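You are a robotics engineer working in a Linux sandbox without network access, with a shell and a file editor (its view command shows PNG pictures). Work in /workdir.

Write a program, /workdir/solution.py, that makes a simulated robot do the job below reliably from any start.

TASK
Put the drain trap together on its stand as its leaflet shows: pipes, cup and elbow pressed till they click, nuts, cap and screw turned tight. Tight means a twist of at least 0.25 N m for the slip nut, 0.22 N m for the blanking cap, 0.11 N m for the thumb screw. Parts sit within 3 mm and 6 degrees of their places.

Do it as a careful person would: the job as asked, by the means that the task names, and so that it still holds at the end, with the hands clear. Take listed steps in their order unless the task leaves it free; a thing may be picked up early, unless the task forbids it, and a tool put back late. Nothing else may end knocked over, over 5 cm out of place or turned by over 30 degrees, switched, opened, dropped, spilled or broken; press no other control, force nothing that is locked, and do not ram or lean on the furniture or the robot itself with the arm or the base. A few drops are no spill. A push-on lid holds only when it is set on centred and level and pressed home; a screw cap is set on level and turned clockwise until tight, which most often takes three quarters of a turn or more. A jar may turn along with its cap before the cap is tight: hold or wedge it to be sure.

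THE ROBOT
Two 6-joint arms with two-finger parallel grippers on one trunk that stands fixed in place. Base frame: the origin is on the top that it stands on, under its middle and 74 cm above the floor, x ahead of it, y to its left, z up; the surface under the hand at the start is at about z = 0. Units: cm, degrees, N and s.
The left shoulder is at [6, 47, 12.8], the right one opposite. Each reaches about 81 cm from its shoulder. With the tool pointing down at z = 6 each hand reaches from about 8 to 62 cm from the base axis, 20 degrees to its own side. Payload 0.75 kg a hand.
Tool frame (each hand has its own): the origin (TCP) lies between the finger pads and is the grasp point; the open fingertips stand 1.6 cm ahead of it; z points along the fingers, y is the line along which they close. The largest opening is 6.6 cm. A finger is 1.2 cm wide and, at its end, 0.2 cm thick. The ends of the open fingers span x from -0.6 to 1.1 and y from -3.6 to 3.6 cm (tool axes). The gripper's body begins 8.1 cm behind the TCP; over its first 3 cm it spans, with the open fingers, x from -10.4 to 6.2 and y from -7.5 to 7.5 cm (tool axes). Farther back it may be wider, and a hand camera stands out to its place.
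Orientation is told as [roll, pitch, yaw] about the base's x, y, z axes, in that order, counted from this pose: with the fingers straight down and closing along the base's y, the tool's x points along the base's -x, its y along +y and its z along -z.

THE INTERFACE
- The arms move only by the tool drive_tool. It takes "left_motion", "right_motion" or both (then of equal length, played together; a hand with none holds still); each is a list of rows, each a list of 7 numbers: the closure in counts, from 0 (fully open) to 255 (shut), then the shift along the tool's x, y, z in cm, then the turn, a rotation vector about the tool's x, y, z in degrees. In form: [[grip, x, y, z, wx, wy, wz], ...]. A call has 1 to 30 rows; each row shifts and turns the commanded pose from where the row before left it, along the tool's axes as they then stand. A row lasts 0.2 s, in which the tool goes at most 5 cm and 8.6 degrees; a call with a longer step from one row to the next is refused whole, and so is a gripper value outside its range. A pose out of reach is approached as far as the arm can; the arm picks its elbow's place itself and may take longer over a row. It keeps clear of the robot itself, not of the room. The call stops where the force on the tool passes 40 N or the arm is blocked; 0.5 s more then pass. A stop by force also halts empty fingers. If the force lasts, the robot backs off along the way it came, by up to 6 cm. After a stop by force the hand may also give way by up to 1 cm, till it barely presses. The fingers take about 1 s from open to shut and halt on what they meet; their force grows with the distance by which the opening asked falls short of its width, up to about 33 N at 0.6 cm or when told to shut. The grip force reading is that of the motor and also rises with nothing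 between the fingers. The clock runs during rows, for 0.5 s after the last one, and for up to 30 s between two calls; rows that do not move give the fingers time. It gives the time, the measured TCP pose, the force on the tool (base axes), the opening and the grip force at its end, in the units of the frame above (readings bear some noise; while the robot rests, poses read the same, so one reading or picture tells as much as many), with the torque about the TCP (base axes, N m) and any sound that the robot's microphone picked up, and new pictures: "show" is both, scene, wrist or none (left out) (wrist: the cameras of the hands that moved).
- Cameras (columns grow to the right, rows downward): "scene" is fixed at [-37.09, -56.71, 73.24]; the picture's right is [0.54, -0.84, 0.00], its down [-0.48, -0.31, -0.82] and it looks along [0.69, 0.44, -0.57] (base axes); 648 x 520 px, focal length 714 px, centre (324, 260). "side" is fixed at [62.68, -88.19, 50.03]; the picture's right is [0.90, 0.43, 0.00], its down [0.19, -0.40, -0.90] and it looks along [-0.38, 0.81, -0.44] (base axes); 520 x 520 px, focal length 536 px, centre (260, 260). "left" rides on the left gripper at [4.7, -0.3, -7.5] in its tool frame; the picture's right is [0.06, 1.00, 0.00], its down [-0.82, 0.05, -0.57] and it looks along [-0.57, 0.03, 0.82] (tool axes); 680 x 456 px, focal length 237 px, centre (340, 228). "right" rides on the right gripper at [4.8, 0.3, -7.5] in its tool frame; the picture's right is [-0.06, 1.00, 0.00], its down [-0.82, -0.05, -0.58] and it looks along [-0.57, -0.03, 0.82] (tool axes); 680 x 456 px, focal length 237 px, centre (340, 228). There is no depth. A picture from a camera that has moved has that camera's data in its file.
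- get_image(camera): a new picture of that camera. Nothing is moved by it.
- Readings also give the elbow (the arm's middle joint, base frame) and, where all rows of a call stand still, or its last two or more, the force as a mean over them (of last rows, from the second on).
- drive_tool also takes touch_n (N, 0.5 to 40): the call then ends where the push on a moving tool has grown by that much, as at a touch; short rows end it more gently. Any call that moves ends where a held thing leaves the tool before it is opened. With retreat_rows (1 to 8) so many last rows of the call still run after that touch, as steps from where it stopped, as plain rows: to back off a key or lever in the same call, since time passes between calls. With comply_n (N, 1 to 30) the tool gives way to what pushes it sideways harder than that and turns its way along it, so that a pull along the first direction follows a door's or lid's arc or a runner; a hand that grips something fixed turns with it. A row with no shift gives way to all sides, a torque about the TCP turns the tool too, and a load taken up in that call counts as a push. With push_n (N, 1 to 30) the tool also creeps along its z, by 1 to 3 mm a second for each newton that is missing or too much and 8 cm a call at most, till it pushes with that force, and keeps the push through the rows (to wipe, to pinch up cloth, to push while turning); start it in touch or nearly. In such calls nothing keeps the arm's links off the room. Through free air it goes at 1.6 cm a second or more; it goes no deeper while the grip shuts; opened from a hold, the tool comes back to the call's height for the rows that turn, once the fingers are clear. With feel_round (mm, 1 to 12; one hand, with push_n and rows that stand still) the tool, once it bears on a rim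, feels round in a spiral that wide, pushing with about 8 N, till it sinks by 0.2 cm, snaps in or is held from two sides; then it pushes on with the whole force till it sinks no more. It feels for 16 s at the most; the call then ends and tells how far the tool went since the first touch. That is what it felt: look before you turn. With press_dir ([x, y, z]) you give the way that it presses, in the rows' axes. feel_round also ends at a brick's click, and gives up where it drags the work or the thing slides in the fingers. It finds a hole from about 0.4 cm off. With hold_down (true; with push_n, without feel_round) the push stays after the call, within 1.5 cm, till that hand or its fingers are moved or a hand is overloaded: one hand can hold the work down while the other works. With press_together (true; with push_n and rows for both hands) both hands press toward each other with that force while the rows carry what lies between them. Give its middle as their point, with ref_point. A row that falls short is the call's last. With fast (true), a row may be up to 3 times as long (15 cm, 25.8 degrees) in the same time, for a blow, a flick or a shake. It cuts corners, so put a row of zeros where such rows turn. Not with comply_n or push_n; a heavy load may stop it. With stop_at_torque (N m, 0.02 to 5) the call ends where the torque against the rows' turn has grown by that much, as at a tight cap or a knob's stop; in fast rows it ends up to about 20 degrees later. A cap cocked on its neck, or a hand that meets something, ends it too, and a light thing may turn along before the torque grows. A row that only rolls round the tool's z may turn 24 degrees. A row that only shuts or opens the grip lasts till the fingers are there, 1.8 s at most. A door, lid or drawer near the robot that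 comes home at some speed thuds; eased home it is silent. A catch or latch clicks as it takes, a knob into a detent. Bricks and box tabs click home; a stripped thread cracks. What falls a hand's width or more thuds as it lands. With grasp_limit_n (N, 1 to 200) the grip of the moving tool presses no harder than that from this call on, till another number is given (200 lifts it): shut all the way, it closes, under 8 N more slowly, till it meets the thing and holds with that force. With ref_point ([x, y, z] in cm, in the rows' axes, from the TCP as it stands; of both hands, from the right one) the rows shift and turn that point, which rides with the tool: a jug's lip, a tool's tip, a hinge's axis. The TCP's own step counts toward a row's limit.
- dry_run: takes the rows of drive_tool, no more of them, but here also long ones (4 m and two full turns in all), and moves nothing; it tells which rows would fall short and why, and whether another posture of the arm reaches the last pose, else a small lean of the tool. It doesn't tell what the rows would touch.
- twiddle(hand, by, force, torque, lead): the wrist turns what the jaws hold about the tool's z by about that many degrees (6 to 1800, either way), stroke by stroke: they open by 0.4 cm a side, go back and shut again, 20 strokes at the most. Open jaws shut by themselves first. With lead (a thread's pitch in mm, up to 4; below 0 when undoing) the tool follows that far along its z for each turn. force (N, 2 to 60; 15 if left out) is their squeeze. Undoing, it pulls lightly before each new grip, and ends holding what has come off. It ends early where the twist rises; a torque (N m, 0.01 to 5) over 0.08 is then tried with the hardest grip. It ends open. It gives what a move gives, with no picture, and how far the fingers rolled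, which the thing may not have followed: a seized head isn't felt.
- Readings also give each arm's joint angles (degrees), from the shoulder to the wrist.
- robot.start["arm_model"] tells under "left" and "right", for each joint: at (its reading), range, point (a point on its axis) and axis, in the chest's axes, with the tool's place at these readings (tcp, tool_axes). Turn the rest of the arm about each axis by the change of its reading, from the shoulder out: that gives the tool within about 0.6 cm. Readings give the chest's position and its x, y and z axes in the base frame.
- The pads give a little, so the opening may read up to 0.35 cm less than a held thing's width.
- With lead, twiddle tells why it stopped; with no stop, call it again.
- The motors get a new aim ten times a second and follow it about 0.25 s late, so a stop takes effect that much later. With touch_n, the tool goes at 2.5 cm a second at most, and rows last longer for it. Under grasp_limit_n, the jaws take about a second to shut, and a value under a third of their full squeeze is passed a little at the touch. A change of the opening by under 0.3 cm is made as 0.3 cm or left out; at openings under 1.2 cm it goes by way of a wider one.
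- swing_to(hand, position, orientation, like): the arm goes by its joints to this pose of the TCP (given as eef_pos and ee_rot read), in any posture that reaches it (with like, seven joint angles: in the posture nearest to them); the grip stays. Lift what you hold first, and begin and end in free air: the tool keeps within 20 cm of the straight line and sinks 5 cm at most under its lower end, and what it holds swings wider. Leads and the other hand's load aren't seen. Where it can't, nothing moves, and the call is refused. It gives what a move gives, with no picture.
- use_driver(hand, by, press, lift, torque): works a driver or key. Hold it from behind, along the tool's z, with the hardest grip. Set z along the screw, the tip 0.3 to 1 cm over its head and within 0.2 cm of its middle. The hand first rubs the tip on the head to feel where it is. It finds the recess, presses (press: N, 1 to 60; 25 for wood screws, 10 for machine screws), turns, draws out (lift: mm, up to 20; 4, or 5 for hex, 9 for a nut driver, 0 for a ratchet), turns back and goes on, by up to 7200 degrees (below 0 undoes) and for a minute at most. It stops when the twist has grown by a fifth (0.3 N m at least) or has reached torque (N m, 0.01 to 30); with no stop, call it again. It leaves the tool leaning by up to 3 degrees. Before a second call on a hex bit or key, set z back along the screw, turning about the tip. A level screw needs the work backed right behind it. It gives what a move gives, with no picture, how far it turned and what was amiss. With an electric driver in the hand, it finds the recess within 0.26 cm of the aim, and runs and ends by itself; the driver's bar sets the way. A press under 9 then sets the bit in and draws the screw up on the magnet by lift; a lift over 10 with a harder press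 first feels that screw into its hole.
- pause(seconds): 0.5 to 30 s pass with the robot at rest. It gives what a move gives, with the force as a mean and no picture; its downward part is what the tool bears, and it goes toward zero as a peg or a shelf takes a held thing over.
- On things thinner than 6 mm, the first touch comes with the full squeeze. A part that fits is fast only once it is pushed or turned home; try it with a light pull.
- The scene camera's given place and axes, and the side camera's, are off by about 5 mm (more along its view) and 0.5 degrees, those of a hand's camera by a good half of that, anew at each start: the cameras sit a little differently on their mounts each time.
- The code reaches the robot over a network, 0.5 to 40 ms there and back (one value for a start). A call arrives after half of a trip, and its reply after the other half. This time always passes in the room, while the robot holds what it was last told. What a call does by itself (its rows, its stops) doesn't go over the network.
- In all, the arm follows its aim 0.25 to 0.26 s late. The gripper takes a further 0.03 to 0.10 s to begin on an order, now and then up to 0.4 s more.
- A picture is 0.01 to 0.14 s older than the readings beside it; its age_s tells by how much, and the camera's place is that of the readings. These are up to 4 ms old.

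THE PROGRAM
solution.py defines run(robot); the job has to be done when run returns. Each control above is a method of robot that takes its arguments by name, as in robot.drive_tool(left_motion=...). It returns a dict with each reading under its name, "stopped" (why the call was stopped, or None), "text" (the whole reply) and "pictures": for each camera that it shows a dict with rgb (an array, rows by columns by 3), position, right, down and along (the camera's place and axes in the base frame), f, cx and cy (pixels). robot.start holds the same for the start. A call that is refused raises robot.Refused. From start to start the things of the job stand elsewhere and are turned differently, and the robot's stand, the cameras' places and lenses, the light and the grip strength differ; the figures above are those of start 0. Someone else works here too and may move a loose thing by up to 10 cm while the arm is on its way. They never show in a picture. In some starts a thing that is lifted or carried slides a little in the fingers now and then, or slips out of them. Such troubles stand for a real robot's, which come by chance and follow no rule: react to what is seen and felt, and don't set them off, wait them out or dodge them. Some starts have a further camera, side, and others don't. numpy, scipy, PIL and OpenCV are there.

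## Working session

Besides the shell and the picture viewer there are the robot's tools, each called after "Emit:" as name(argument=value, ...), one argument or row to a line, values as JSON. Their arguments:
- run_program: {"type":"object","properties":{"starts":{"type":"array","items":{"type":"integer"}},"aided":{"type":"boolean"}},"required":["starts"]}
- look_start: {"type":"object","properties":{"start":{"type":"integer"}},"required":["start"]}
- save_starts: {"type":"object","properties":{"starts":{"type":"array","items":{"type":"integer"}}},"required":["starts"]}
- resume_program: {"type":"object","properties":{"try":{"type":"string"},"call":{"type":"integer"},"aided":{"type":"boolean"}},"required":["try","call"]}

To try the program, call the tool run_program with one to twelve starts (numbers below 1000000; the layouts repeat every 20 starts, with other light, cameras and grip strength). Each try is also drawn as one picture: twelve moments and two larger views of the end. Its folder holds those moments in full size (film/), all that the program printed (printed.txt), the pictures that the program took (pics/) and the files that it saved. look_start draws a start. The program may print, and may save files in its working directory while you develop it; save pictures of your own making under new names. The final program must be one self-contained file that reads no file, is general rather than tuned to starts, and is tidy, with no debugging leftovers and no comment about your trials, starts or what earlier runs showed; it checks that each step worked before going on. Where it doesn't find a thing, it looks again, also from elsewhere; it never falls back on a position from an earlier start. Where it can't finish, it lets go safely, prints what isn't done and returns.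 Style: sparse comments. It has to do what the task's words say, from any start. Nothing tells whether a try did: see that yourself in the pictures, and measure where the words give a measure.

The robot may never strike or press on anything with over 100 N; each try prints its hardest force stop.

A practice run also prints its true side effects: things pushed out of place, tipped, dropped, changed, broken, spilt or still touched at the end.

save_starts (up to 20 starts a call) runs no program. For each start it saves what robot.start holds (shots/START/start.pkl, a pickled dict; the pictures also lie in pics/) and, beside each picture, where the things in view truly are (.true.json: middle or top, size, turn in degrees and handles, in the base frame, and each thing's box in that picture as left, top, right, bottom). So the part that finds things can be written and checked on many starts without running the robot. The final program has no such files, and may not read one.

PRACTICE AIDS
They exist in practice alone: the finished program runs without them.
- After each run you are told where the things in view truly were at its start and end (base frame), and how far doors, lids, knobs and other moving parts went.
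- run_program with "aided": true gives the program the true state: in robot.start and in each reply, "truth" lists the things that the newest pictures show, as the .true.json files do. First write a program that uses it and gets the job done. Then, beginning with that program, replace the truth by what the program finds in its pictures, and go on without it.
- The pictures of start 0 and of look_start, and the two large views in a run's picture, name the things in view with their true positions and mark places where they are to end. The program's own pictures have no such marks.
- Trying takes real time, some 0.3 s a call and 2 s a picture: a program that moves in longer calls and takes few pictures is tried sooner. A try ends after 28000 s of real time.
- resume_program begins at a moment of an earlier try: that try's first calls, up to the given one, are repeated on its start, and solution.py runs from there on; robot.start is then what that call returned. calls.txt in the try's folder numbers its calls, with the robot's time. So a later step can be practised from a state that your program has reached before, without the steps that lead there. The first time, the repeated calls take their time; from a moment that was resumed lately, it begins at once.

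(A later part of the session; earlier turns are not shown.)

```bash
cd /workdir; for s in 1 2 3 4 5 6 7 8 9 10 12; do echo "--- $s"; grep -E "TRUE (!down|put|!touch|!started|centre|step).* (waste gasket|waste flange|thumb screw)|^#[0-9]* (started|caliper)" runs/035_start$s/log.txt | grep -v "TRUE step" | sed -E 's/ yaw [-0-9.]*//; s/TRUE //; s/waste //; s/thumb //' | cut -c1-120 | head -14; done
```

```text
--- 1
#236 !down gasket [ 0.   0.8 20.3] tilt 4 believed [ 0.1   0.89 20.28] tilt 0
#240 put gasket [ 0.1  0.8 20.2] tilt 3 believed [ 0.07  0.87 20.32] tilt 3
#240 centre [ 0.07 -0.21  0.  ] gasket [ 0.1  0.8 20.2] tilt 3 believed [ 0.07  0.87 20.32] tilt 3
#252 caliper 5.70
#255 centre [ 0.01 -0.09  0.  ] gasket [ 0.   0.8 20.2] tilt 2 believed [ 0.01  0.98 20.21] tilt 0
#283 !down flange [-0.1  0.9 20.5] tilt 2 believed [ 0.01  1.18 20.45] tilt 1
#287 put flange [-0.1  1.  19.9] tilt 2 believed [ 0.02  1.09 19.94] tilt 3
#387 !touch screw [ 0.   0.9 20.9] tilt 1 believed [ 0.02  1.15 20.73] tilt 0
#389 started 195.79 0.38 0.21 [4.71 8.3  4.25] 0.02
#390 !started screw [ 0.   1.  20.7] tilt 0 believed [-0.12  1.   20.56] tilt 3
#391 !down screw [ 0.   1.  20.7] tilt 0 believed [-0.12  1.   20.56] tilt 3
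#395 put screw [ 0.   1.  20.7] tilt 0 believed [-0.09  1.01 20.84] tilt 2
--- 2
#249 !down gasket [ 0.   1.1 20.3] tilt 4 believed [-0.04  1.14 20.37] tilt 0
#253 put gasket [ 0.   1.  20.1] tilt 0 believed [-0.03  1.11 20.16] tilt 1
#253 centre [-0.03  0.04  0.  ] gasket [ 0.   1.  20.1] tilt 0 believed [-0.03  1.11 20.16] tilt 1
#301 !down flange [ 0.   1.  20.3] tilt 3 believed [-0.09  1.03 20.29] tilt 1
#305 put flange [ 0.   1.  19.8] tilt 0 believed [-0.05  1.01 19.94] tilt 2
#365 !touch screw [ 0.3  1.3 21.4] tilt 1 believed [ 0.11  1.13 20.99] tilt 1
#367 started 200.00 0.64 -0.06 [ 9.07 15.38  4.81] 0.03
#368 !started screw [ 0.   1.  20.6] tilt 0 believed [ 0.18  1.19 20.29] tilt 0
#369 !down screw [ 0.   1.  20.6] tilt 0 believed [ 0.18  1.19 20.29] tilt 0
#373 put screw [ 0.   1.1 20.7] tilt 0 believed [ 0.03  1.12 20.6 ] tilt 1
--- 3
#245 !down gasket [-0.1  1.  20.4] tilt 3 believed [-0.03  1.02 20.44] tilt 0
#249 put gasket [-0.1  1.  20.1] tilt 0 believed [-0.04  1.04 20.14] tilt 4
#249 centre [-0.04 -0.03  0.  ] gasket [-0.1  1.  20.1] tilt 0 believed [-0.04  1.04 20.14] tilt 4
#296 !down flange [ 0.   0.9 20.5] tilt 13 believed [-0.26  1.1  20.4 ] tilt 1
#303 put flange [ 0.   1.  19.8] tilt 0 believed [-0.13  1.01 19.92] tilt 2
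#372 !touch screw [ 0.   0.9 20.8] tilt 1 believed [ 0.03  1.18 20.63] tilt 0
#374 started 177.29 0.28 0.09 [ -7.75 -12.57  -3.52] 0.01
#375 !started screw [ 0.   0.9 20.6] tilt 0 believed [-0.06  0.99 20.44] tilt 0
#376 !down screw [ 0.   0.9 20.6] tilt 0 believed [-0.06  0.99 20.44] tilt 0
#380 put screw [ 0.   0.9 20.5] tilt 0 believed [-0.04  1.04 20.64] tilt 1
--- 4
#307 !down gasket [ 0.1  1.  20.3] tilt 5 believed [ 0.02  1.1  20.38] tilt 1
#311 put gasket [ 0.   0.9 20.1] tilt 0 believed [-0.01  1.09 20.14] tilt 2
#311 centre [-0.02  0.03  0.  ] gasket [ 0.   0.9 20.1] tilt 0 believed [-0.01  1.09 20.14] tilt 2
#351 !down flange [ 0.1  0.9 20.4] tilt 2 believed [-0.    0.99 20.26] tilt 0
#355 put flange [ 0.1  0.8 19.8] tilt 0 believed [ 0.02  1.09 19.78] tilt 2
#402 !touch screw [ 0.   0.8 21.2] tilt 1 believed [-0.01  1.08 20.95] tilt 0
#404 started 193.25 0.60 0.00 [-0.32  0.76  4.05] 0.02
#405 !started screw [ 0.1  1.  20.6] tilt 1 believed [-0.08  1.22 20.35] tilt 0
#406 !down screw [ 0.1  1.  20.6] tilt 1 believed [-0.08  1.22 20.35] tilt 0
#410 put screw [-0.1  1.  20.6] tilt 0 believed [-0.12  1.1  20.7 ] tilt 1
--- 5
#243 !down gasket [-0.1  1.  20.2] tilt 3 believed [-0.06  1.09 20.13] tilt 0
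#247 put gasket [ 0.3  1.  20.3] tilt 3 believed [ 0.31  1.09 20.15] tilt 1
#247 centre [0.31 0.02 0.  ] gasket [ 0.3  1.  20.3] tilt 3 believed [ 0.31  1.09 20.15] tilt 1
#262 caliper 5.73
#265 centre [-0.08 -0.    0.  ] gasket [-0.1  1.  20.1] tilt 0 believed [-0.08  1.07 20.08] tilt 1
#375 !down flange [-0.1  0.9 20.4] tilt 4 believed [ 0.1   1.01 20.42] tilt 0
#379 put flange [-0.1  0.9 19.8] tilt 0 believed [ 0.07  1.08 20.02] tilt 5
#423 !touch screw [-0.1  0.7 21.2] tilt 5 believed [-0.08  0.87 21.02] tilt 6
#425 started 200.00 0.67 0.44 [3.95 6.71 5.1 ] 0.01
#426 !started screw [-0.3  0.4 21. ] tilt 7 believed [-0.04  0.55 20.79] tilt 7
#427 !down screw [-0.3  0.4 21. ] tilt 7 believed [-0.04  0.55 20.79] tilt 7
#431 put screw [-0.1  0.9 20.8] tilt 0 believed [ 0.12  1.08 20.6 ] tilt 2
--- 6
#268 !down gasket [-0.2  1.2 20.3] tilt 4 believed [-0.08  1.13 20.13] tilt 0
#272 put gasket [ 0.   1.2 20.3] tilt 2 believed [ 0.05  1.22 20.5 ] tilt 0
#272 centre [0.05 0.15 0.  ] gasket [ 0.   1.2 20.3] tilt 2 believed [ 0.05  1.22 20.5 ] tilt 0
#279 caliper 5.73
#282 centre [-0.01 -0.01  0.  ] gasket [-0.1  1.  20.2] tilt 0 believed [-0.01  1.06 20.13] tilt 2
#324 !down flange [-0.1  1.2 20.7] tilt 2 believed [ 0.07  1.05 20.65] tilt 1
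#328 put flange [ 0.   1.  19.8] tilt 0 believed [ 0.01  1.02 19.89] tilt 2
#382 !touch screw [-0.2  1.1 21.3] tilt 2 believed [ 0.01  1.17 21.06] tilt 0
#384 started 194.37 0.71 0.15 [-6.88 11.05 -6.28] 0.00
#385 !started screw [-0.1  1.1 20.7] tilt 7 believed [-0.01  1.14 20.5 ] tilt 0
#386 !down screw [-0.1  1.1 20.7] tilt 7 believed [-0.01  1.14 20.5 ] tilt 0
#390 put screw [-0.1  1.  20.7] tilt 0 believed [-0.02  1.11 20.66] tilt 1
--- 7
#230 !down gasket [ 0.1  1.  20.3] tilt 3 believed [ 0.02  1.07 20.38] tilt 0
#234 put gasket [ 0.   1.  20.1] tilt 0 believed [ 0.05  1.08 20.14] tilt 2
#234 centre [ 0.05 -0.    0.  ] gasket [ 0.   1.  20.1] tilt 0 believed [ 0.05  1.08 20.14] tilt 2
#362 !down flange [-0.1  1.1 20.7] tilt 5 believed [-0.03  1.07 20.59] tilt 1
#366 put flange [ 0.   1.  19.8] tilt 0 believed [ 0.03  1.09 19.78] tilt 1
#422 !touch screw [ 0.1  1.1 21.2] tilt 1 believed [-0.01  1.09 21.05] tilt 0
#424 started 200.00 0.70 0.22 [ -6.11 -10.32  -4.5 ] 0.05
#425 !started screw [-0.1  0.9 20.7] tilt 1 believed [ 0.05  1.04 20.57] tilt 0
#426 !down screw [-0.1  0.9 20.7] tilt 1 believed [ 0.05  1.04 20.57] tilt 0
#430 put screw [ 0.   1.  20.7] tilt 0 believed [ 0.08  1.06 20.7 ] tilt 2
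--- 8
#226 !down gasket [-0.1  0.9 20.3] tilt 3 believed [-0.02  0.99 20.39] tilt 0
#230 put gasket [-0.1  0.9 20.2] tilt 2 believed [-0.01  1.01 20.18] tilt 2
#230 centre [-0.01 -0.06  0.  ] gasket [-0.1  0.9 20.2] tilt 2 believed [-0.01  1.01 20.18] tilt 2
#264 !down flange [ 0.   0.9 20.6] tilt 2 believed [-0.03  1.15 20.48] tilt 0
#268 put flange [ 0.   0.9 19.8] tilt 0 believed [ 0.05  1.04 19.71] tilt 1
#331 !touch screw [ 0.1  0.8 21.3] tilt 1 believed [ 0.13  1.14 21.02] tilt 0
#333 started 200.00 0.67 0.02 [-5.19 -8.31 -3.48] 0.02
#334 !started screw [ 0.   1.  20.6] tilt 0 believed [ 0.01  1.05 20.37] tilt 3
#335 !down screw [ 0.   1.  20.6] tilt 0 believed [ 0.01  1.05 20.37] tilt 3
#339 put screw [ 0.   0.9 20.7] tilt 0 believed [ 0.07  1.08 20.65] tilt 0
--- 9
#231 !down gasket [ 0.   1.  20.3] tilt 3 believed [ 0.02  1.16 20.32] tilt 1
#235 put gasket [ 0.   1.  20.1] tilt 0 believed [ 0.03  1.13 20.1 ] tilt 3
#235 centre [0.03 0.06 0.  ] gasket [ 0.   1.  20.1] tilt 0 believed [ 0.03  1.13 20.1 ] tilt 3
#281 !down flange [ 0.   1.  20.2] tilt 1 believed [-0.1   1.05 20.33] tilt 0
#285 put flange [ 0.   1.  19.8] tilt 0 believed [ 0.01  1.05 19.97] tilt 1
#341 !touch screw [ 0.1  0.9 20.9] tilt 1 believed [-0.1   1.26 20.74] tilt 0
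#343 started 200.00 0.39 0.20 [-3.81 -5.56 -0.59] 0.01
#344 !started screw [ 0.   1.3 20.7] tilt 1 believed [-0.04  1.14 20.55] tilt 1
#345 !down screw [ 0.   1.3 20.7] tilt 1 believed [-0.04  1.14 20.55] tilt 1
#349 put screw [ 0.   0.9 20.7] tilt 0 believed [-0.02  1.06 20.68] tilt 1
--- 10
#210 !down gasket [ 0.1  1.  20.2] tilt 2 believed [ 0.09  1.03 20.3 ] tilt 7
#214 put gasket [ 0.1  1.  20.1] tilt 0 believed [ 0.09  1.07 20.18] tilt 1
#214 centre [0.08 0.   0.  ] gasket [ 0.1  1.  20.1] tilt 0 believed [ 0.09  1.07 20.18] tilt 1
#322 !down flange [-0.1  1.1 20.4] tilt 2 believed [-0.11  1.19 20.29] tilt 0
#326 put flange [ 0.   1.1 19.8] tilt 0 believed [ 0.1   1.16 19.79] tilt 0
#379 !touch screw [ 0.1  0.9 21.2] tilt 2 believed [ 0.05  1.21 20.97] tilt 0
#381 started 200.00 0.62 0.16 [ 6.24 -9.93  3.64] 0.02
#382 !started screw [-0.1  1.3 20.8] tilt 1 believed [-0.08  1.15 20.51] tilt 0
#383 !down screw [-0.1  1.3 20.8] tilt 1 believed [-0.08  1.15 20.51] tilt 0
#387 put screw [ 0.   1.  20.7] tilt 0 believed [ 0.04  1.27 20.71] tilt 1
--- 12
#291 !down gasket [-0.1  0.9 20.3] tilt 4 believed [ 0.03  1.   20.31] tilt 0
#295 put gasket [-0.1  0.9 20.2] tilt 1 believed [ 0.04  1.03 20.18] tilt 2
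#295 centre [ 0.05 -0.05  0.  ] gasket [-0.1  0.9 20.2] tilt 1 believed [ 0.04  1.03 20.18] tilt 2
#344 !down flange [-0.2  0.9 20.5] tilt 1 believed [-0.04  1.04 20.62] tilt 0
#348 put flange [-0.2  1.  19.8] tilt 0 believed [-0.04  1.15 19.96] tilt 1
#447 !touch screw [-0.1  0.8 21.3] tilt 1 believed [-0.15  0.96 20.96] tilt 1
#449 started 200.00 0.61 0.13 [3.5 6.1 3.1] -0.03
#450 !started screw [-0.4  0.9 20.8] tilt 2 believed [-0.11  0.98 20.48] tilt 1
#451 !down screw [-0.4  0.9 20.8] tilt 2 believed [-0.11  0.98 20.48] tilt 1
#455 put screw [-0.1  1.  20.7] tilt 0 believed [-0.17  1.07 21.18] tilt 4
```

```bash
cd /workdir; python3 dev/tr.py 035_start11 186 230 1 | cut -c1-170 | head -40; cat dev/sv.py | head -30
```

```text
186 l r5 p[-2.09  2.29 22.05] o[1.2, 10.8, 89.8] F[6.26, -14.94, 5.18] M[0.18, 0.01, -0.01] g0.54 
187 l r4 p[-2.12  2.29 21.7 ] o[1.1, 10.9, 89.7] F[5.75, -15.05, 5.28] M[0.18, -0.01, 0.02] g0.54 
188 T stan(0.0 0.0 5.9 y-90 t0) pipe(0.0 1.0 13.0 y80 t0) cup(0.0 1.0 18.0 y89 t0) gask(-0.1 0.9 20.2 y0 t1)
190 l r3 p[-2.08  2.34 21.68] o[1.0, 10.8, 89.6] F[-1.9, 5.2, -4.5] M[-0.22, -0.02, -0.04] g0.54 
191 l r2 p[-2.22  2.29 21.7 ] o[1.3, 10.9, 89.6] F[0.96, -3.97, 3.97] M[0.11, -0.01, 0.06] g1.54 heard: pop
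192 l r6 p[-2.21  3.19 25.08] o[1.1, 11.0, 89.3] F[-5.9, 14.7, -8.2] M[-0.14, -0.02, -0.01] g1.54 
193 T stan(0.0 0.0 5.9 y-90 t0) pipe(-0.9 1.5 16.3 y79 t10) cup(0.0 1.6 21.3 y88 t10) gask(0.2 1.6 23.3 y-1 t10)
194 l r23 p[ 1.6   3.89 24.24] o[-23.1, 6.0, -15.4] F[-0.6, -0.4, -4.3] M[-0.07, -0.09, 0.06] g6.59 
195 T stan(0.0 0.0 5.9 y-90 t0) pipe(0.3 -3.7 17.7 y-21 t11) cup(-0.2 -2.8 22.7 y-11 t11) gask(-0.3 -2.4 24.7 y-101 t11)
196 l r18 p[ 2.71 44.19 26.28] o[0.0, 2.4, -28.8] F[6.9, -1.4, 2.4] M[-0.03, -0.02, -0.02] g6.59 
197 r r14 p[ 0.73 -2.34 24.39] o[18.5, -16.0, 61.7] F[-4.2, -6.1, -3.1] M[-0.13, 0.09, 0.09] g6.56 
198 T stan(0.0 0.0 5.9 y-90 t0) pipe(2.0 40.1 17.3 y-41 t19) cup(0.5 39.5 22.1 y-32 t19) gask(-0.1 39.3 24.1 y-118 t19)
199 l r2 p[ 2.65 44.19 26.29] o[0.1, 2.4, -28.8] F[-1.7, -0.1, -2.7] M[0.08, 0.06, -0.02] g6.59 
200 l r2 p[ 2.65 44.18 26.31] o[0.1, 2.4, -28.8] F[-1.61, 0.7, -2.27] M[0.1, 0.04, -0.02] g6.59 
201 r r2 p[ 0.76 -2.25 24.45] o[18.4, -16.1, 61.7] F[3.6, 3.9, 3.3] M[-0.13, 0.13, 0.07] g6.56 
202 r r2 p[ 0.77 -2.22 24.44] o[18.4, -16.2, 61.6] F[4.14, 4.5, 3.17] M[-0.17, 0.13, 0.11] g6.56 
203 r r16 p[ 0.91 -1.98 22.19] o[24.0, 14.9, -3.3] F[1.9, 0.8, 3.1] M[-0.16, 0.09, 0.15] g6.56 
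204 T stan(0.0 0.0 5.9 y-90 t0) pipe(2.1 40.0 17.4 y-41 t19) cup(0.5 39.4 22.2 y-32 t19) gask(0.0 39.2 24.2 y-118 t19)
205 r r13 p[ 4.18 -0.97 21.7 ] o[38.3, 18.4, 39.2] F[-9.7, -8.8, -4.6] M[0.03, -0.14, -0.13] g6.56 
206 T stan(0.0 0.0 5.9 y-90 t0) pipe(2.1 40.0 17.4 y-41 t19) cup(0.5 39.4 22.2 y-32 t19) gask(0.0 39.2 24.2 y-118 t19)
207 r r17 p[-3.16  1.17 23.18] o[-0.7, 17.7, -26.1] F[7.4, 11.8, 4.5] M[-0.11, 0.11, 0.08] g6.56 
208 T stan(0.0 0.0 5.9 y-90 t0) pipe(2.1 40.0 17.4 y-41 t20) cup(0.5 39.4 22.2 y-32 t20) gask(0.0 39.2 24.2 y-118 t19)
209 r r6 p[-2.41  1.76 16.89] o[-7.1, 2.7, -38.4] F[0.1, -1.0, 2.1] M[-0.13, 0.11, 0.03] g6.56 
210 T stan(0.0 0.0 5.9 y-90 t0) pipe(2.1 40.0 17.4 y-41 t20) cup(0.6 39.4 22.2 y-32 t20) gask(0.0 39.2 24.2 y-118 t19)
211 r r16 p[-3.39 -3.3  19.9 ] o[21.8, 15.7, 17.0] F[6.1, 8.0, 2.0] M[-0.17, 0.06, 0.06] g6.56 
212 T stan(0.0 0.0 5.9 y-90 t0) pipe(2.1 40.0 17.5 y-41 t20) cup(0.6 39.4 22.2 y-32 t20) gask(0.0 39.2 24.2 y-118 t19)
213 r r29 p[ 2.32 -1.1  19.69] o[-5.8, -9.6, 140.3] F[-5.2, -8.1, -4.1] M[0.03, 0.05, -0.03] g6.56 
214 T stan(0.0 0.0 5.9 y-90 t0) pipe(2.1 40.0 17.5 y-41 t20) cup(0.6 39.4 22.2 y-32 t20) gask(0.0 39.2 24.2 y-118 t19)
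215 r r25 p[  3.21 -32.29  25.91] o[1.9, -0.1, 27.6] F[5.8, 3.2, 2.5] M[0.1, -0.18, -0.03] g6.56 
216 l r14 p[ 1.73 17.61 12.15] o[-28.9, 18.1, -49.1] F[-6.1, 6.7, 1.5] M[0.02, -0.01, -0.04] g6.59 
217 T stan(0.0 0.0 5.9 y-90 t0) cup(-3.1 13.3 10.1 y-46 t6) gask(-2.8 13.3 12.2 y-135 t6)
218 l r13 p[ 9.26 14.65 12.81] o[-18.8, 10.7, -24.2] F[6.9, -2.4, 21.9] M[-0.53, 0.32, 0.01] g6.59 
219 T stan(0.0 0.0 5.9 y-90 t0) cup(6.6 9.2 10.1 y-24 t8) gask(6.6 9.0 12.2 y-113 t7)
220 l r7 p[ 9.89 23.76 12.62] o[6.0, 11.9, -11.6] F[7.9, -7.2, 1.4] M[-0.03, 0.06, 0.02] g6.59 
221 T stan(0.0 0.0 5.9 y-90 t0)
222 l r21 p[ 8.22 30.05 12.45] o[-10.2, 17.1, -110.4] F[7.3, -6.8, -0.9] M[0.08, 0.12, 0.01] g6.59 
223 T
224 l r14 p[13.23 33.6  11.54] o[-27.3, 15.1, -176.0] F[0.3, -1.1, 3.1] M[0.08, 0.11, 0.12] g6.59 
225 T
226 l r7 p[22.29 30.37 12.99] o[-27.0, 18.6, 160.9] F[-6.8, 4.7, -0.5] M[0.1, 0.13, 0.13] g6.59 
"""sv.py RUN sel [scale] [crop]: show logged views. sel = comma list of call numbers or a word"""
import sys;sys.path.insert(0,'/workdir/dev')
from dv import *
G=load('a','b','c','d','e','f')
def recs(run):
    f=open(sorted(glob.glob(f'/workdir/runs/{run}*/views.pkl'),key=len)[0],'rb');out=[]
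    while True:
        try: out.append(pickle.load(f))
        except Exception: return out
def vw(e):
    rgb=cv2.imdecode(e['png'],1)
    v=G['View'](dict(rgb=rgb,f=e['f'],cx=e['c'][0]+.5,cy=e['c'][1]+.5),e['T']);v.free=np.unpackbits(e['free'])[:rgb.shape[0]*rgb.shape[1]].reshape(rgb.shape[:2]).copy();v.e=e;v.sure=e['sure'];return v
if __name__=='__main__':
    run,sel=sys.argv[1:3];scale=float(sys.argv[3]) if len(sys.argv)>3 else .7;half=int(sys.argv[4]) if len(sys.argv)>4 else 0
    over=len(sys.argv)<=5
    R=recs(run);R=[e for e in R if (str(e['n']) in sel.split(',') or any(s in ' '.join(e['words']) for s in sel.split(',') if not s.isdigit()))]
    parts=G['make_parts']();ims=[]
    for e in R:
        v=vw(e);sets=[];p=next((p for p in parts if p.name in e['words']),None)
        blk=G['SCREENS']
        sets=[v.edges(G['LANDMARKS'],blk,9.)[0]] if over else []
        crop=None
        if p is not None and e['fit'] is not None:
            if over: sets.append(v.edges(p.solids(e['fit']),(),6.)[0])
            if half: u=v.project(e['fit'][:3,3])[0];crop=(u[0]-half,u[1]-half,u[0]+half,u[1]+half)
        elif half: u=v.project(G['INLET']+[0,0,3])[0];crop=(u[0]-half,u[1]-half,u[0]+half,u[1]+half)
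        ims.append(draw(v,sets,scale,crop))
    cols=max(1,int(1500//ims[0].shape[1]))
    sheet(ims,'/workdir/v/s.png',cols,['%d %s %.2f %.2f'%(e['n'],' '.join(e['words'])[:22],e['sure'],e['score']) for e in R])
```

```bash
cd /workdir; python3 dev/tr.py 035_start8 412 432 1 | cut -c1-200;  python3 dev/tr.py 035_start8 330 356 1 | cut -c1-200
```

```text
412 r r3 p[-0.05  0.27 21.26] o[-2.6, -1.7, -69.8] F[6.0, 8.7, 1.7] M[-0.2, 0.19, 0.0] g1.31 
413 r r2 p[-2.000e-02  1.800e-01  2.167e+01] o[-2.0, -1.5, -69.9] F[4.51, 7.1, 1.8] M[-0.1, 0.13, 0.04] g1.70 
414 r r16 p[-0.03  0.21 21.96] o[1.3, -1.8, -162.0] F[-1.18, -1.66, -2.99] M[0.14, -0.12, -0.03] g1.92 
415 T stan(-0.1 -0.1 5.9 y-90 t0) pipe(-0.1 0.8 13.2 y166 t1) cup(0.0 0.7 18.3 y99 t1) gask(0.1 0.8 20.4 y147 t1) flan(0.1 0.7 20.3 y131 t1) scre(0.1 0.7 20.9 y56 t1)
416 r r3 p[-0.21 -0.13 23.61] o[-1.3, -1.1, -162.2] F[8.5, 13.3, 4.7] M[-0.19, 0.07, 0.01] g1.92 
417 r r3 p[-0.33 -0.19 23.08] o[-0.4, -1.7, -162.2] F[-7.4, -10.8, -6.8] M[0.19, -0.09, 0.05] g1.92 
418 r r3 p[-0.16  0.14 23.33] o[-0.9, -1.1, -162.2] F[-7.3, -11.2, -7.4] M[-0.1, 0.02, 0.01] g1.92 
419 r r2 p[-0.11  0.22 23.32] o[-1.0, -0.9, -162.2] F[5.7, 8.1, 2.9] M[0.05, -0.05, 0.02] g1.92 
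420 r r2 p[-0.15  0.16 23.12] o[-0.8, -1.2, -162.2] F[6.29, 10.0, 3.88] M[-0.19, 0.06, 0.0] g1.63 
421 r r2 p[-0.15  0.15 23.12] o[-0.9, -1.2, -162.2] F[6.58, 9.79, 3.67] M[-0.18, 0.04, 0.0] g1.63 
422 r r3 p[-1.500e-01 -2.000e-02  2.254e+01] o[0.0, -1.7, -162.3] F[0.9, 1.7, 2.5] M[-0.09, 0.1, 0.01] g1.63 
423 r r4 p[-1.200e-01  2.000e-02  2.217e+01] o[-0.3, -1.3, -162.3] F[3.1, 4.5, 15.5] M[-0.01, -0.02, 0.01] g1.63 
424 r r4 p[-0.12  0.14 22.23] o[-0.9, -1.2, -162.3] F[5.9, 9.4, 6.6] M[-0.37, 0.08, -0.01] g1.63 
425 r r3 p[-0.11  0.1  22.18] o[-0.8, -1.0, -162.3] F[4.1, 7.1, 13.6] M[-0.03, -0.08, 0.0] g1.63 
426 r r12 p[-0.21  0.03 22.17] o[0.5, -1.3, 142.2] F[4.05, 7.33, 12.34] M[-0.08, 0.0, 0.02] g1.63 
427 r r2 p[-0.21  0.03 22.16] o[0.5, -1.3, 142.2] F[3.74, 7.05, 11.88] M[-0.1, 0.0, 0.02] g1.63 
428 r r2 p[-0.18 -0.12 22.1 ] o[0.5, -1.0, 142.1] F[6.5, 9.5, 17.5] M[-0.1, 0.07, -0.01] g1.63 
429 r r1 p[-0.24 -0.15 21.86] o[0.6, -0.7, 142.2] F[1.3, 0.4, 11.1] M[0.15, -0.06, 0.05] g1.47 
430 r r2 p[-0.24 -0.22 21.36] o[1.1, -0.6, 142.1] F[4.5, 7.1, 19.4] M[-0.17, 0.09, 0.01] g1.38 
431 r r3 p[-0.24 -0.17 21.13] o[0.8, -0.6, 142.2] F[4.5, 9.0, 23.5] M[-0.11, 0.03, -0.03] g1.31 heard: snap
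432 r r5 p[-0.22 -0.15 21.16] o[0.6, -1.0, 142.1] F[2.1, 2.8, 1.7] M[-0.28, 0.0, -0.02] g1.31 
330 r r5 p[ 0.25  0.1  24.07] o[1.3, -7.8, 108.1] F[8.51, 11.21, 5.64] M[-0.21, 0.06, 0.02] g1.66 
331 T stan(0.0 0.0 5.9 y-90 t0) pipe(0.0 1.0 13.0 y-60 t0) cup(0.0 1.0 18.0 y176 t0) gask(0.0 0.9 20.1 y-136 t0) flan(0.0 0.9 19.8 y93 t0) scre(0.1 0.8 21.3 y5 t1)
332 r r2 p[ 0.24  0.1  24.07] o[1.3, -7.8, 108.1] F[7.71, 10.84, 5.39] M[-0.19, 0.09, 0.01] g1.66 
333 r r27 p[ 0.13  0.71 23.44] o[-0.9, -5.2, -83.4] F[-5.19, -8.31, -3.48] M[-0.12, 0.03, 0.02] g1.66 heard: pop, pop
334 T stan(0.0 0.0 5.9 y-90 t0) pipe(0.0 1.0 13.0 y-60 t0) cup(0.0 1.0 18.0 y175 t0) gask(0.0 1.0 20.1 y-138 t0) flan(0.0 1.0 19.8 y92 t0) scre(0.0 1.0 20.6 y173 t0)
335 T stan(0.0 0.0 5.9 y-90 t0) pipe(0.0 1.0 13.0 y-60 t0) cup(0.0 1.0 18.0 y175 t0) gask(0.0 1.0 20.1 y-138 t0) flan(0.1 1.0 19.8 y92 t0) scre(0.0 1.0 20.6 y173 t0)
336 r r2 p[ 0.09  0.65 23.6 ] o[-0.8, -5.2, -83.4] F[-1.1, -1.7, -2.9] M[0.04, 0.04, 0.01] g1.66 
337 r r2 p[ 0.14  0.72 23.24] o[-0.9, -5.4, -83.4] F[1.13, 1.12, -0.57] M[0.19, -0.18, 0.0] g2.85 
338 r r6 p[-0.12  0.88 26.68] o[3.7, -0.4, -83.3] F[2.6, 5.3, 2.1] M[-0.07, 0.07, -0.02] g2.85 
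339 T stan(0.0 0.0 5.9 y-90 t0) pipe(0.0 1.0 13.0 y-60 t0) cup(0.0 0.9 18.2 y175 t0) gask(0.0 0.9 20.2 y-138 t0) flan(0.0 0.9 19.9 y92 t0) scre(0.0 0.9 20.7 y173 t0)
340 r r30 p[ 0.03  0.61 28.08] o[-0.3, -4.4, 53.1] F[0.7, 1.5, -2.6] M[0.15, -0.09, -0.05] g3.14 
341 r r30 p[ 0.11  0.26 29.39] o[-5.1, 3.2, -165.1] F[-2.7, -3.5, -5.7] M[0.16, -0.14, -0.05] g3.14 
342 r r3 p[ 0.16  0.3  29.06] o[-4.8, 3.4, -161.8] F[8.2, 13.2, 8.0] M[-0.21, 0.1, -0.04] g3.14 
343 r r3 p[ 0.04  0.16 28.29] o[-3.5, 2.2, -161.8] F[0.8, 0.1, 1.3] M[0.18, -0.15, 0.01] g3.14 
344 T stan(0.0 0.0 5.9 y-90 t0) pipe(0.0 1.0 13.0 y-60 t0) cup(0.0 0.9 18.2 y175 t0) gask(0.0 0.9 20.2 y-138 t0) flan(0.0 0.9 19.9 y92 t0) scre(0.0 0.9 20.7 y173 t0)
345 r r6 p[-0.08  0.36 24.85] o[0.2, -2.6, -161.7] F[-7.8, -13.2, -8.5] M[0.14, -0.16, -0.01] g3.14 
346 r r3 p[ 0.21  0.38 25.23] o[-0.7, -1.4, -161.7] F[9.4, 13.7, 7.6] M[-0.18, 0.17, -0.01] g3.14 
347 T stan(0.0 0.0 5.9 y-90 t0) pipe(0.0 1.0 13.0 y-60 t0) cup(0.0 0.9 18.2 y175 t0) gask(0.0 0.9 20.2 y-138 t0) flan(0.0 0.9 19.9 y92 t0) scre(0.0 0.9 20.7 y173 t0)
348 r r5 p[-2.000e-02  4.200e-01  2.281e+01] o[-0.7, -1.4, -161.7] F[8.9, 13.2, 6.6] M[-0.16, 0.18, 0.03] g3.14 
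349 r r3 p[ 0.03  0.43 22.83] o[-0.5, -1.4, -162.1] F[-2.8, -3.8, -1.5] M[-0.02, 0.0, 0.03] g3.14 
350 r r3 p[ 0.    0.31 22.68] o[-0.2, -1.8, -162.1] F[-2.8, -4.5, -3.0] M[0.16, -0.17, -0.03] g3.14 
351 r r2 p[ 0.03  0.29 22.68] o[-0.2, -1.8, -162.1] F[0.82, 2.15, 1.29] M[-0.12, 0.08, 0.0] g1.66 
352 r r2 p[ 0.03  0.29 22.68] o[-0.2, -1.8, -162.1] F[1.93, 4.27, 2.94] M[-0.15, 0.03, -0.03] g1.66 
353 r r3 p[2.000e-02 2.500e-01 2.263e+01] o[0.1, -1.9, -162.1] F[-6.3, -7.7, 4.0] M[0.33, -0.17, -0.02] g1.66 heard: pop
354 r r1 p[-0.04  0.29 22.6 ] o[0.0, -1.6, -162.1] F[-1.9, -2.1, 12.4] M[0.31, -0.11, -0.02] g1.66 heard: snap
355 r r1 p[-0.06  0.25 22.45] o[0.2, -1.8, -162.0] F[4.5, 9.9, 24.5] M[-0.09, 0.04, -0.08] g1.66 heard: pop
356 r r2 p[-0.05  0.33 22.37] o[0.1, -1.6, -161.9] F[4.2, 11.3, 29.0] M[-0.08, 0.1, -0.05] g1.66 
```

```bash
cd /workdir; for s in 6 3 7 10; do echo "--- $s"; awk '/TRUE put thumb screw/{f=1} f' runs/035_start$s/log.txt | grep -E "piece|heard|snug|grab|TROUBLE" | sed -E 's/drive_tool //; s/\| stopped.*//; s/\[[-0-9. ]*\] ([-0-9.]* [0-9])$/\1/' | cut -c1-110 | head -22; done; python3 dev/tr.py 035_start6 385 560 | grep " T " | cut -c1-170 | head -16
```

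```text
--- 6
#399 grab 0.09 1.66 1.74 F 33.5 0.0
   #402 t706 : heard: snap
   #403 t706 : heard: snap, pop
#408 piece 56.25 -1.52 -0.00 1
#417 piece 89.33 -1.58 -0.05 1
#432 snug [0.03 0.   0.08 0.03 0.01 0.02 0.05 0.03 0.04 0.04 0.01 0.02 0.01 0.02]
#447 piece 55.33 -1.16 0.06 1
#456 piece 63.89 -1.62 -0.03 1
#471 snug [0.03 0.03 0.05 0.05 0.05 0.11 0.09 0.06 0.05 0.05 0.08 0.1  0.05 0.1 ]
#485 piece 55.87 -0.89 0.03 1
#494 piece 112.03 -1.44 0.01 1
#503 piece 168.01 -1.58 0.05 1
#512 piece 173.28 -1.71 -0.13 1
#527 snug [0.05 0.03 0.05 0.08 0.08 0.06 0.06 0.09 0.06 0.08 0.09 0.06 0.08 0.07]
#545 piece 55.65 -0.15 0.04 1
#554 piece 111.86 -0.42 0.05 1
#563 piece 168.21 -0.83 0.03 1
#572 piece 223.77 -0.80 0.03 1
#581 piece 253.64 -0.88 0.03 1
#582 snug []
#600 piece 55.97 -0.70 0.04 1
#609 piece 94.75 -1.65 -0.05 1
--- 3
   #391 t655 : heard: pop
#391 grab 0.07 1.65 1.74 F 0.0 32.6
#400 piece 56.67 -0.49 0.05 1
#409 piece 113.00 -1.50 0.05 1
#418 piece 169.14 -1.62 0.05 1
#427 piece 180.52 -1.57 -0.01 1
#442 snug [ 0.04  0.01  0.05 -0.    0.05  0.03  0.05  0.11  0.08  0.11  0.11  0.14  0.08  0.09]
#460 piece 55.78 -0.13 0.06 1
#469 piece 111.44 -0.17 0.04 1
#478 piece 167.02 -0.23 0.04 1
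#487 piece 222.45 -0.54 0.03 1
#496 piece 252.03 -0.19 0.08 1
#497 snug []
#506 TRUE TROUBLE the fingers missed the thumb screw thumb screw [-1.8  1.5 20.6] tilt 9 yaw 128.00 believed [
   #510 t792 : heard: pop
   #554 t855 : heard: thud, thud
#646 TRUE TROUBLE the waste cup does not lie as it did waste cup unknown [-20.5  19.    2.6] 
--- 7
#437 grab 0.05 1.65 1.74 F 0.0 32.8
#446 piece 55.71 -0.06 0.01 1
#455 piece 111.50 -0.17 0.01 1
#464 piece 167.20 -0.23 0.03 1
#473 piece 222.94 -0.36 0.07 1
#482 piece 252.61 -0.47 0.04 1
#483 snug []
#501 piece 55.94 -0.88 0.04 1
#510 piece 111.78 -1.12 0.05 1
#519 piece 150.81 -2.03 -0.01 1
#534 snug [ 0.01  0.03  0.02 -0.01  0.07  0.02  0.03 -0.01  0.    0.02  0.01  0.06  0.06 -0.01]
#549 piece 55.68 -1.77 0.04 1
#558 piece 63.63 -2.06 -0.04 1
#573 snug [-0.03  0.07  0.    0.05  0.07  0.07  0.1   0.09  0.08  0.07  0.12  0.07  0.1   0.17]
#591 piece 56.16 -0.24 0.03 1
#600 piece 112.52 -0.06 0.02 1
#609 piece 168.36 -2.52 0.01 1
#616 piece 225.03 -4.25 0.00 1
#623 piece 254.90 -6.27 -0.01 1
#624 snug []
   #626 t1011 : heard: thud
#633 TRUE TROUBLE the fingers missed the thumb screw thumb screw [-16.1   8.9   2.7] tilt 89 yaw -116.00 belie
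--- 10
#397 grab 0.28 1.64 1.74 F 29.5 0.0
   #403 t656 : heard: snap
   #404 t658 : heard: pop
#406 piece 14.25 -1.50 -0.09 1
#421 snug [0.04 0.03 0.04 0.05 0.03 0.03 0.04 0.06 0.03 0.03 0.05 0.05 0.04 0.02]
#436 piece 55.99 -1.83 0.07 1
   #445 t710 : heard: pop
#445 piece 112.06 -1.86 0.03 2
   #446 t710 : heard: snap
#454 piece 114.87 -1.87 -0.00 1
#469 snug [0.04 0.03 0.03 0.04 0.02 0.09 0.02 0.06 0.08 0.14 0.04 0.1  0.1  0.09]
#485 piece 55.30 -0.86 0.02 1
#494 piece 111.14 -0.95 0.06 1
#503 piece 167.10 -1.17 0.06 1
#512 piece 206.53 -1.72 -0.06 1
#527 snug [0.05 0.12 0.04 0.03 0.06 0.08 0.13 0.1  0.08 0.13 0.1  0.12 0.07 0.09]
#536 TRUE TROUBLE the fingers missed the thumb screw thumb screw [-0.6  0.6 20.7] tilt 4 yaw 79.00 believed [-
#570 grab 0.10 1.64 1.74 F 29.8 0.1
#572 piece 55.72 0.17 0.03 0
#574 piece 111.70 -0.14 0.04 0
#576 piece 167.71 -0.43 0.04 0
#578 piece 223.86 -0.82 0.03 0
385 T stan(0.0 0.0 5.9 y-90 t0) pipe(-0.1 1.1 13.0 y-61 t1) cup(-0.2 1.2 18.1 y-123 t1) gask(-0.2 1.2 20.1 y55 t1) flan(-0.2 1.2 19.8 y-1 t1) scre(-0.1 1.1 20.7 y125 t7)
390 T stan(0.0 0.0 5.9 y-90 t0) pipe(-0.1 1.0 13.0 y-61 t0) cup(-0.1 1.0 18.2 y-122 t0) gask(-0.2 1.0 20.2 y56 t0) flan(-0.2 1.1 19.9 y0 t0) scre(-0.1 1.0 20.7 y124 t0)
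418 T stan(0.0 0.0 5.9 y-90 t0) pipe(-0.3 1.1 13.1 y-130 t4) cup(-0.6 1.1 18.1 y169 t4) gask(-0.8 1.1 20.2 y-14 t4) flan(-0.8 1.1 19.9 y-72 t4) scre(-0.8 1.1 20.7 y36 t4)
436 T stan(-0.1 0.0 5.9 y-90 t0) pipe(-0.2 1.0 13.2 y-98 t3) cup(-0.5 1.0 18.2 y-159 t3) gask(-0.6 1.0 20.3 y18 t3) flan(-0.6 1.0 20.2 y20 t4) scre(-0.6 1.0 20.8 y64 t3)
457 T stan(-0.1 0.0 5.9 y-90 t0) pipe(-0.3 1.1 13.2 y-92 t5) cup(-0.7 1.3 18.2 y-154 t5) gask(-1.0 1.3 20.3 y21 t5) flan(-0.9 1.3 20.0 y22 t5) scre(-0.9 1.3 20.8 y-4 t5)
475 T stan(-0.1 0.0 5.9 y-90 t0) pipe(-0.3 1.2 13.2 y-84 t4) cup(-0.6 1.3 18.2 y-145 t4) gask(-0.7 1.4 20.3 y30 t4) flan(-0.7 1.3 20.1 y89 t3) scre(-0.7 1.4 20.7 y-3 t4)
513 T stan(-0.1 0.1 5.9 y-90 t0) pipe(-0.4 1.4 13.2 y-90 t8) cup(-0.9 2.0 18.2 y-152 t8) gask(-1.1 2.3 20.2 y21 t8) flan(-1.1 2.2 19.9 y76 t8) scre(-1.1 2.2 20.7 y179 t8)
531 T stan(-0.2 0.1 5.9 y-90 t0) pipe(-0.4 1.4 13.2 y-90 t6) cup(-0.8 1.8 18.2 y-151 t6) gask(-1.0 2.0 20.3 y32 t6) flan(-1.0 1.9 20.1 y-93 t3) scre(-1.0 2.0 20.7 y174 t6
```

```bash
cd /workdir; for s in 8 3 7 9 2; do echo "--- $s"; awk '/TRUE put thumb screw/{f=1} f' runs/035_start$s/log.txt | grep -E "watch|TRUE turning|grab|spy.*screw" | sed -E 's/thumb screw//; s/ yaw [-0-9.]*//' | cut -c1-130 | head -8; done; python3 dev/sv.py 035_start8 339,344,347,415 1.0 150
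```

```text
--- 8
#344 watch right  sure 0.65 score 0.54 n58 [-0.07 -0.03 -0.19] [ 0.1 -0.1  0. ]
#347 watch right  sure 0.51 score 0.36 n75 [-0.04  0.   -0.08] [ 1.  -1.3  0. ]
#351 grab 0.05 1.66 1.74 F 0.0 32.7
#415 watch right  sure 0.46 score 0.15 n73 [-0.36 -0.09  0.29] [ 0.9 -2.9 -0. ]
#415 TRUE turning  [ 0.1  0.7 20.9] tilt 1 believed [-0.16  0.83 20.5 ] tilt 0
#453 watch right  sure 0.48 score 0.11 n51 [-0.05 -0.27  0.02] [ 0.5 -0.3  0. ]
#453 TRUE turning  [-0.4  0.5 20.7] tilt 2 believed [-0.38  0.65 20.5 ] tilt 0
#492 watch right  sure 0.45 score 0.26 n55 [-0.2   0.2   0.04] [ 0.6 -0.1 -0. ]
--- 3
#384 watch right  sure 0.69 score 0.52 n62 [ 0.07 -0.01  0.12] [-0.2 -0.9 -0. ]
#386 watch right  sure 0.63 score 0.43 n75 [ 0.01 -0.04 -0.05] [-0.5  1.4  0. ]
#391 grab 0.07 1.65 1.74 F 0.0 32.6
#446 watch right  sure 0.56 score 0.25 n43 [ 0.06  0.06 -0.09] [0.3 0.6 0. ]
#446 TRUE turning  [-0.3  0.9 20.7] tilt 1 believed [-0.65  0.97 20.5 ] tilt 0
#501 watch right  sure 0.38 score 0.21 n91 [ 0.32 -0.29 -0.02] [-0.3 -0.4  0. ]
#501 TRUE turning  [-2.5  1.6 20.7] tilt 11 believed [-1.28  0.5  20.5 ] tilt 0
#514 spy right  sure 0.46 score 0.21 n69 -11.98 [-0.28  0.51  0.13] 2.24
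--- 7
#433 watch right  sure 0.63 score 0.54 n55 [-0.06  0.07  0.  ] [ 0.6 -0.5  0. ]
#435 watch right  sure 0.59 score 0.35 n73 [ 0.15 -0.03  0.03] [0.3 2.3 0. ]
#437 grab 0.05 1.65 1.74 F 0.0 32.8
#487 watch right  sure 0.40 score 0.22 n55 [ 0.19 -0.   -0.1 ] [-0.2  0.7  0. ]
#487 TRUE turning  [-1.9  1.5 20.8] tilt 10 believed [-0.79  1.4  20.5 ] tilt 0
#538 watch right  sure 0.47 score 0.31 n42 [ 0.03  0.18 -0.07] [-0.7  0.1 -0. ]
#538 TRUE turning  [-0.7  1.1 20.7] tilt 3 believed [-0.91  1.08 20.5 ] tilt 0
#577 watch right  sure 0.48 score 0.45 n53 [ 0.01 -0.33  0.28] [0.2 0.4 0. ]
--- 9
#354 watch right  sure 0.61 score 0.44 n51 [-0.09  0.05 -0.29] [-0.6  1.6  0. ]
#356 watch right  sure 0.50 score 0.34 n65 [ 0.22 -0.03  0.06] [-0.4  0.2  0. ]
#361 grab 0.25 1.65 1.74 F 0.1 30.0
#411 watch right  sure 0.43 score 0.25 n75 [-0.17  0.03  0.1 ] [ 0.7 -0.3  0. ]
#411 TRUE turning  [-2.6  2.1 20.8] tilt 28 believed [-0.93  0.94 20.5 ] tilt 0
#424 spy right  sure 0.37 score 0.17 n99 -15.07 [-0.09  0.09  1.17] 3.21
#426 spy right  sure 0.43 score 0.15 n99 -15.32 [0.07 0.1  1.15] 2.49
#428 spy right  sure 0.37 score 0.23 n52 -10.40 [-0.58  0.46 -0.68] 0.42
--- 2
#376 watch right  sure 0.60 score 0.36 n51 [-0.11 -0.07 -0.25] [-0.8 -0.3 -0. ]
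#378 watch right  sure 0.58 score 0.47 n66 [ 0.02 -0.04  0.03] [-2.4 -1.2  0. ]
#383 grab 0.29 1.64 1.74 F 0.0 33.4
#433 watch right  sure 0.48 score 0.26 n36 [-0.01 -0.22 -0.05] [0.3 0.3 0. ]
#433 TRUE turning  [ 0.3  1.2 20.7] tilt 2 believed [ 0.13  1.17 20.5 ] tilt 0
#484 watch right  sure 0.45 score 0.28 n38 [-0.03 -0.22 -0.04] [ 0.4 -0.  -0. ]
#484 TRUE turning  [ 0.2  0.6 20.7] tilt 3 believed [-0.08  0.7  20.5 ] tilt 0
#535 watch right  sure 0.50 score 0.30 n38 [-0.03 -0.19 -0.03] [0.2 0.2 0. ]
```

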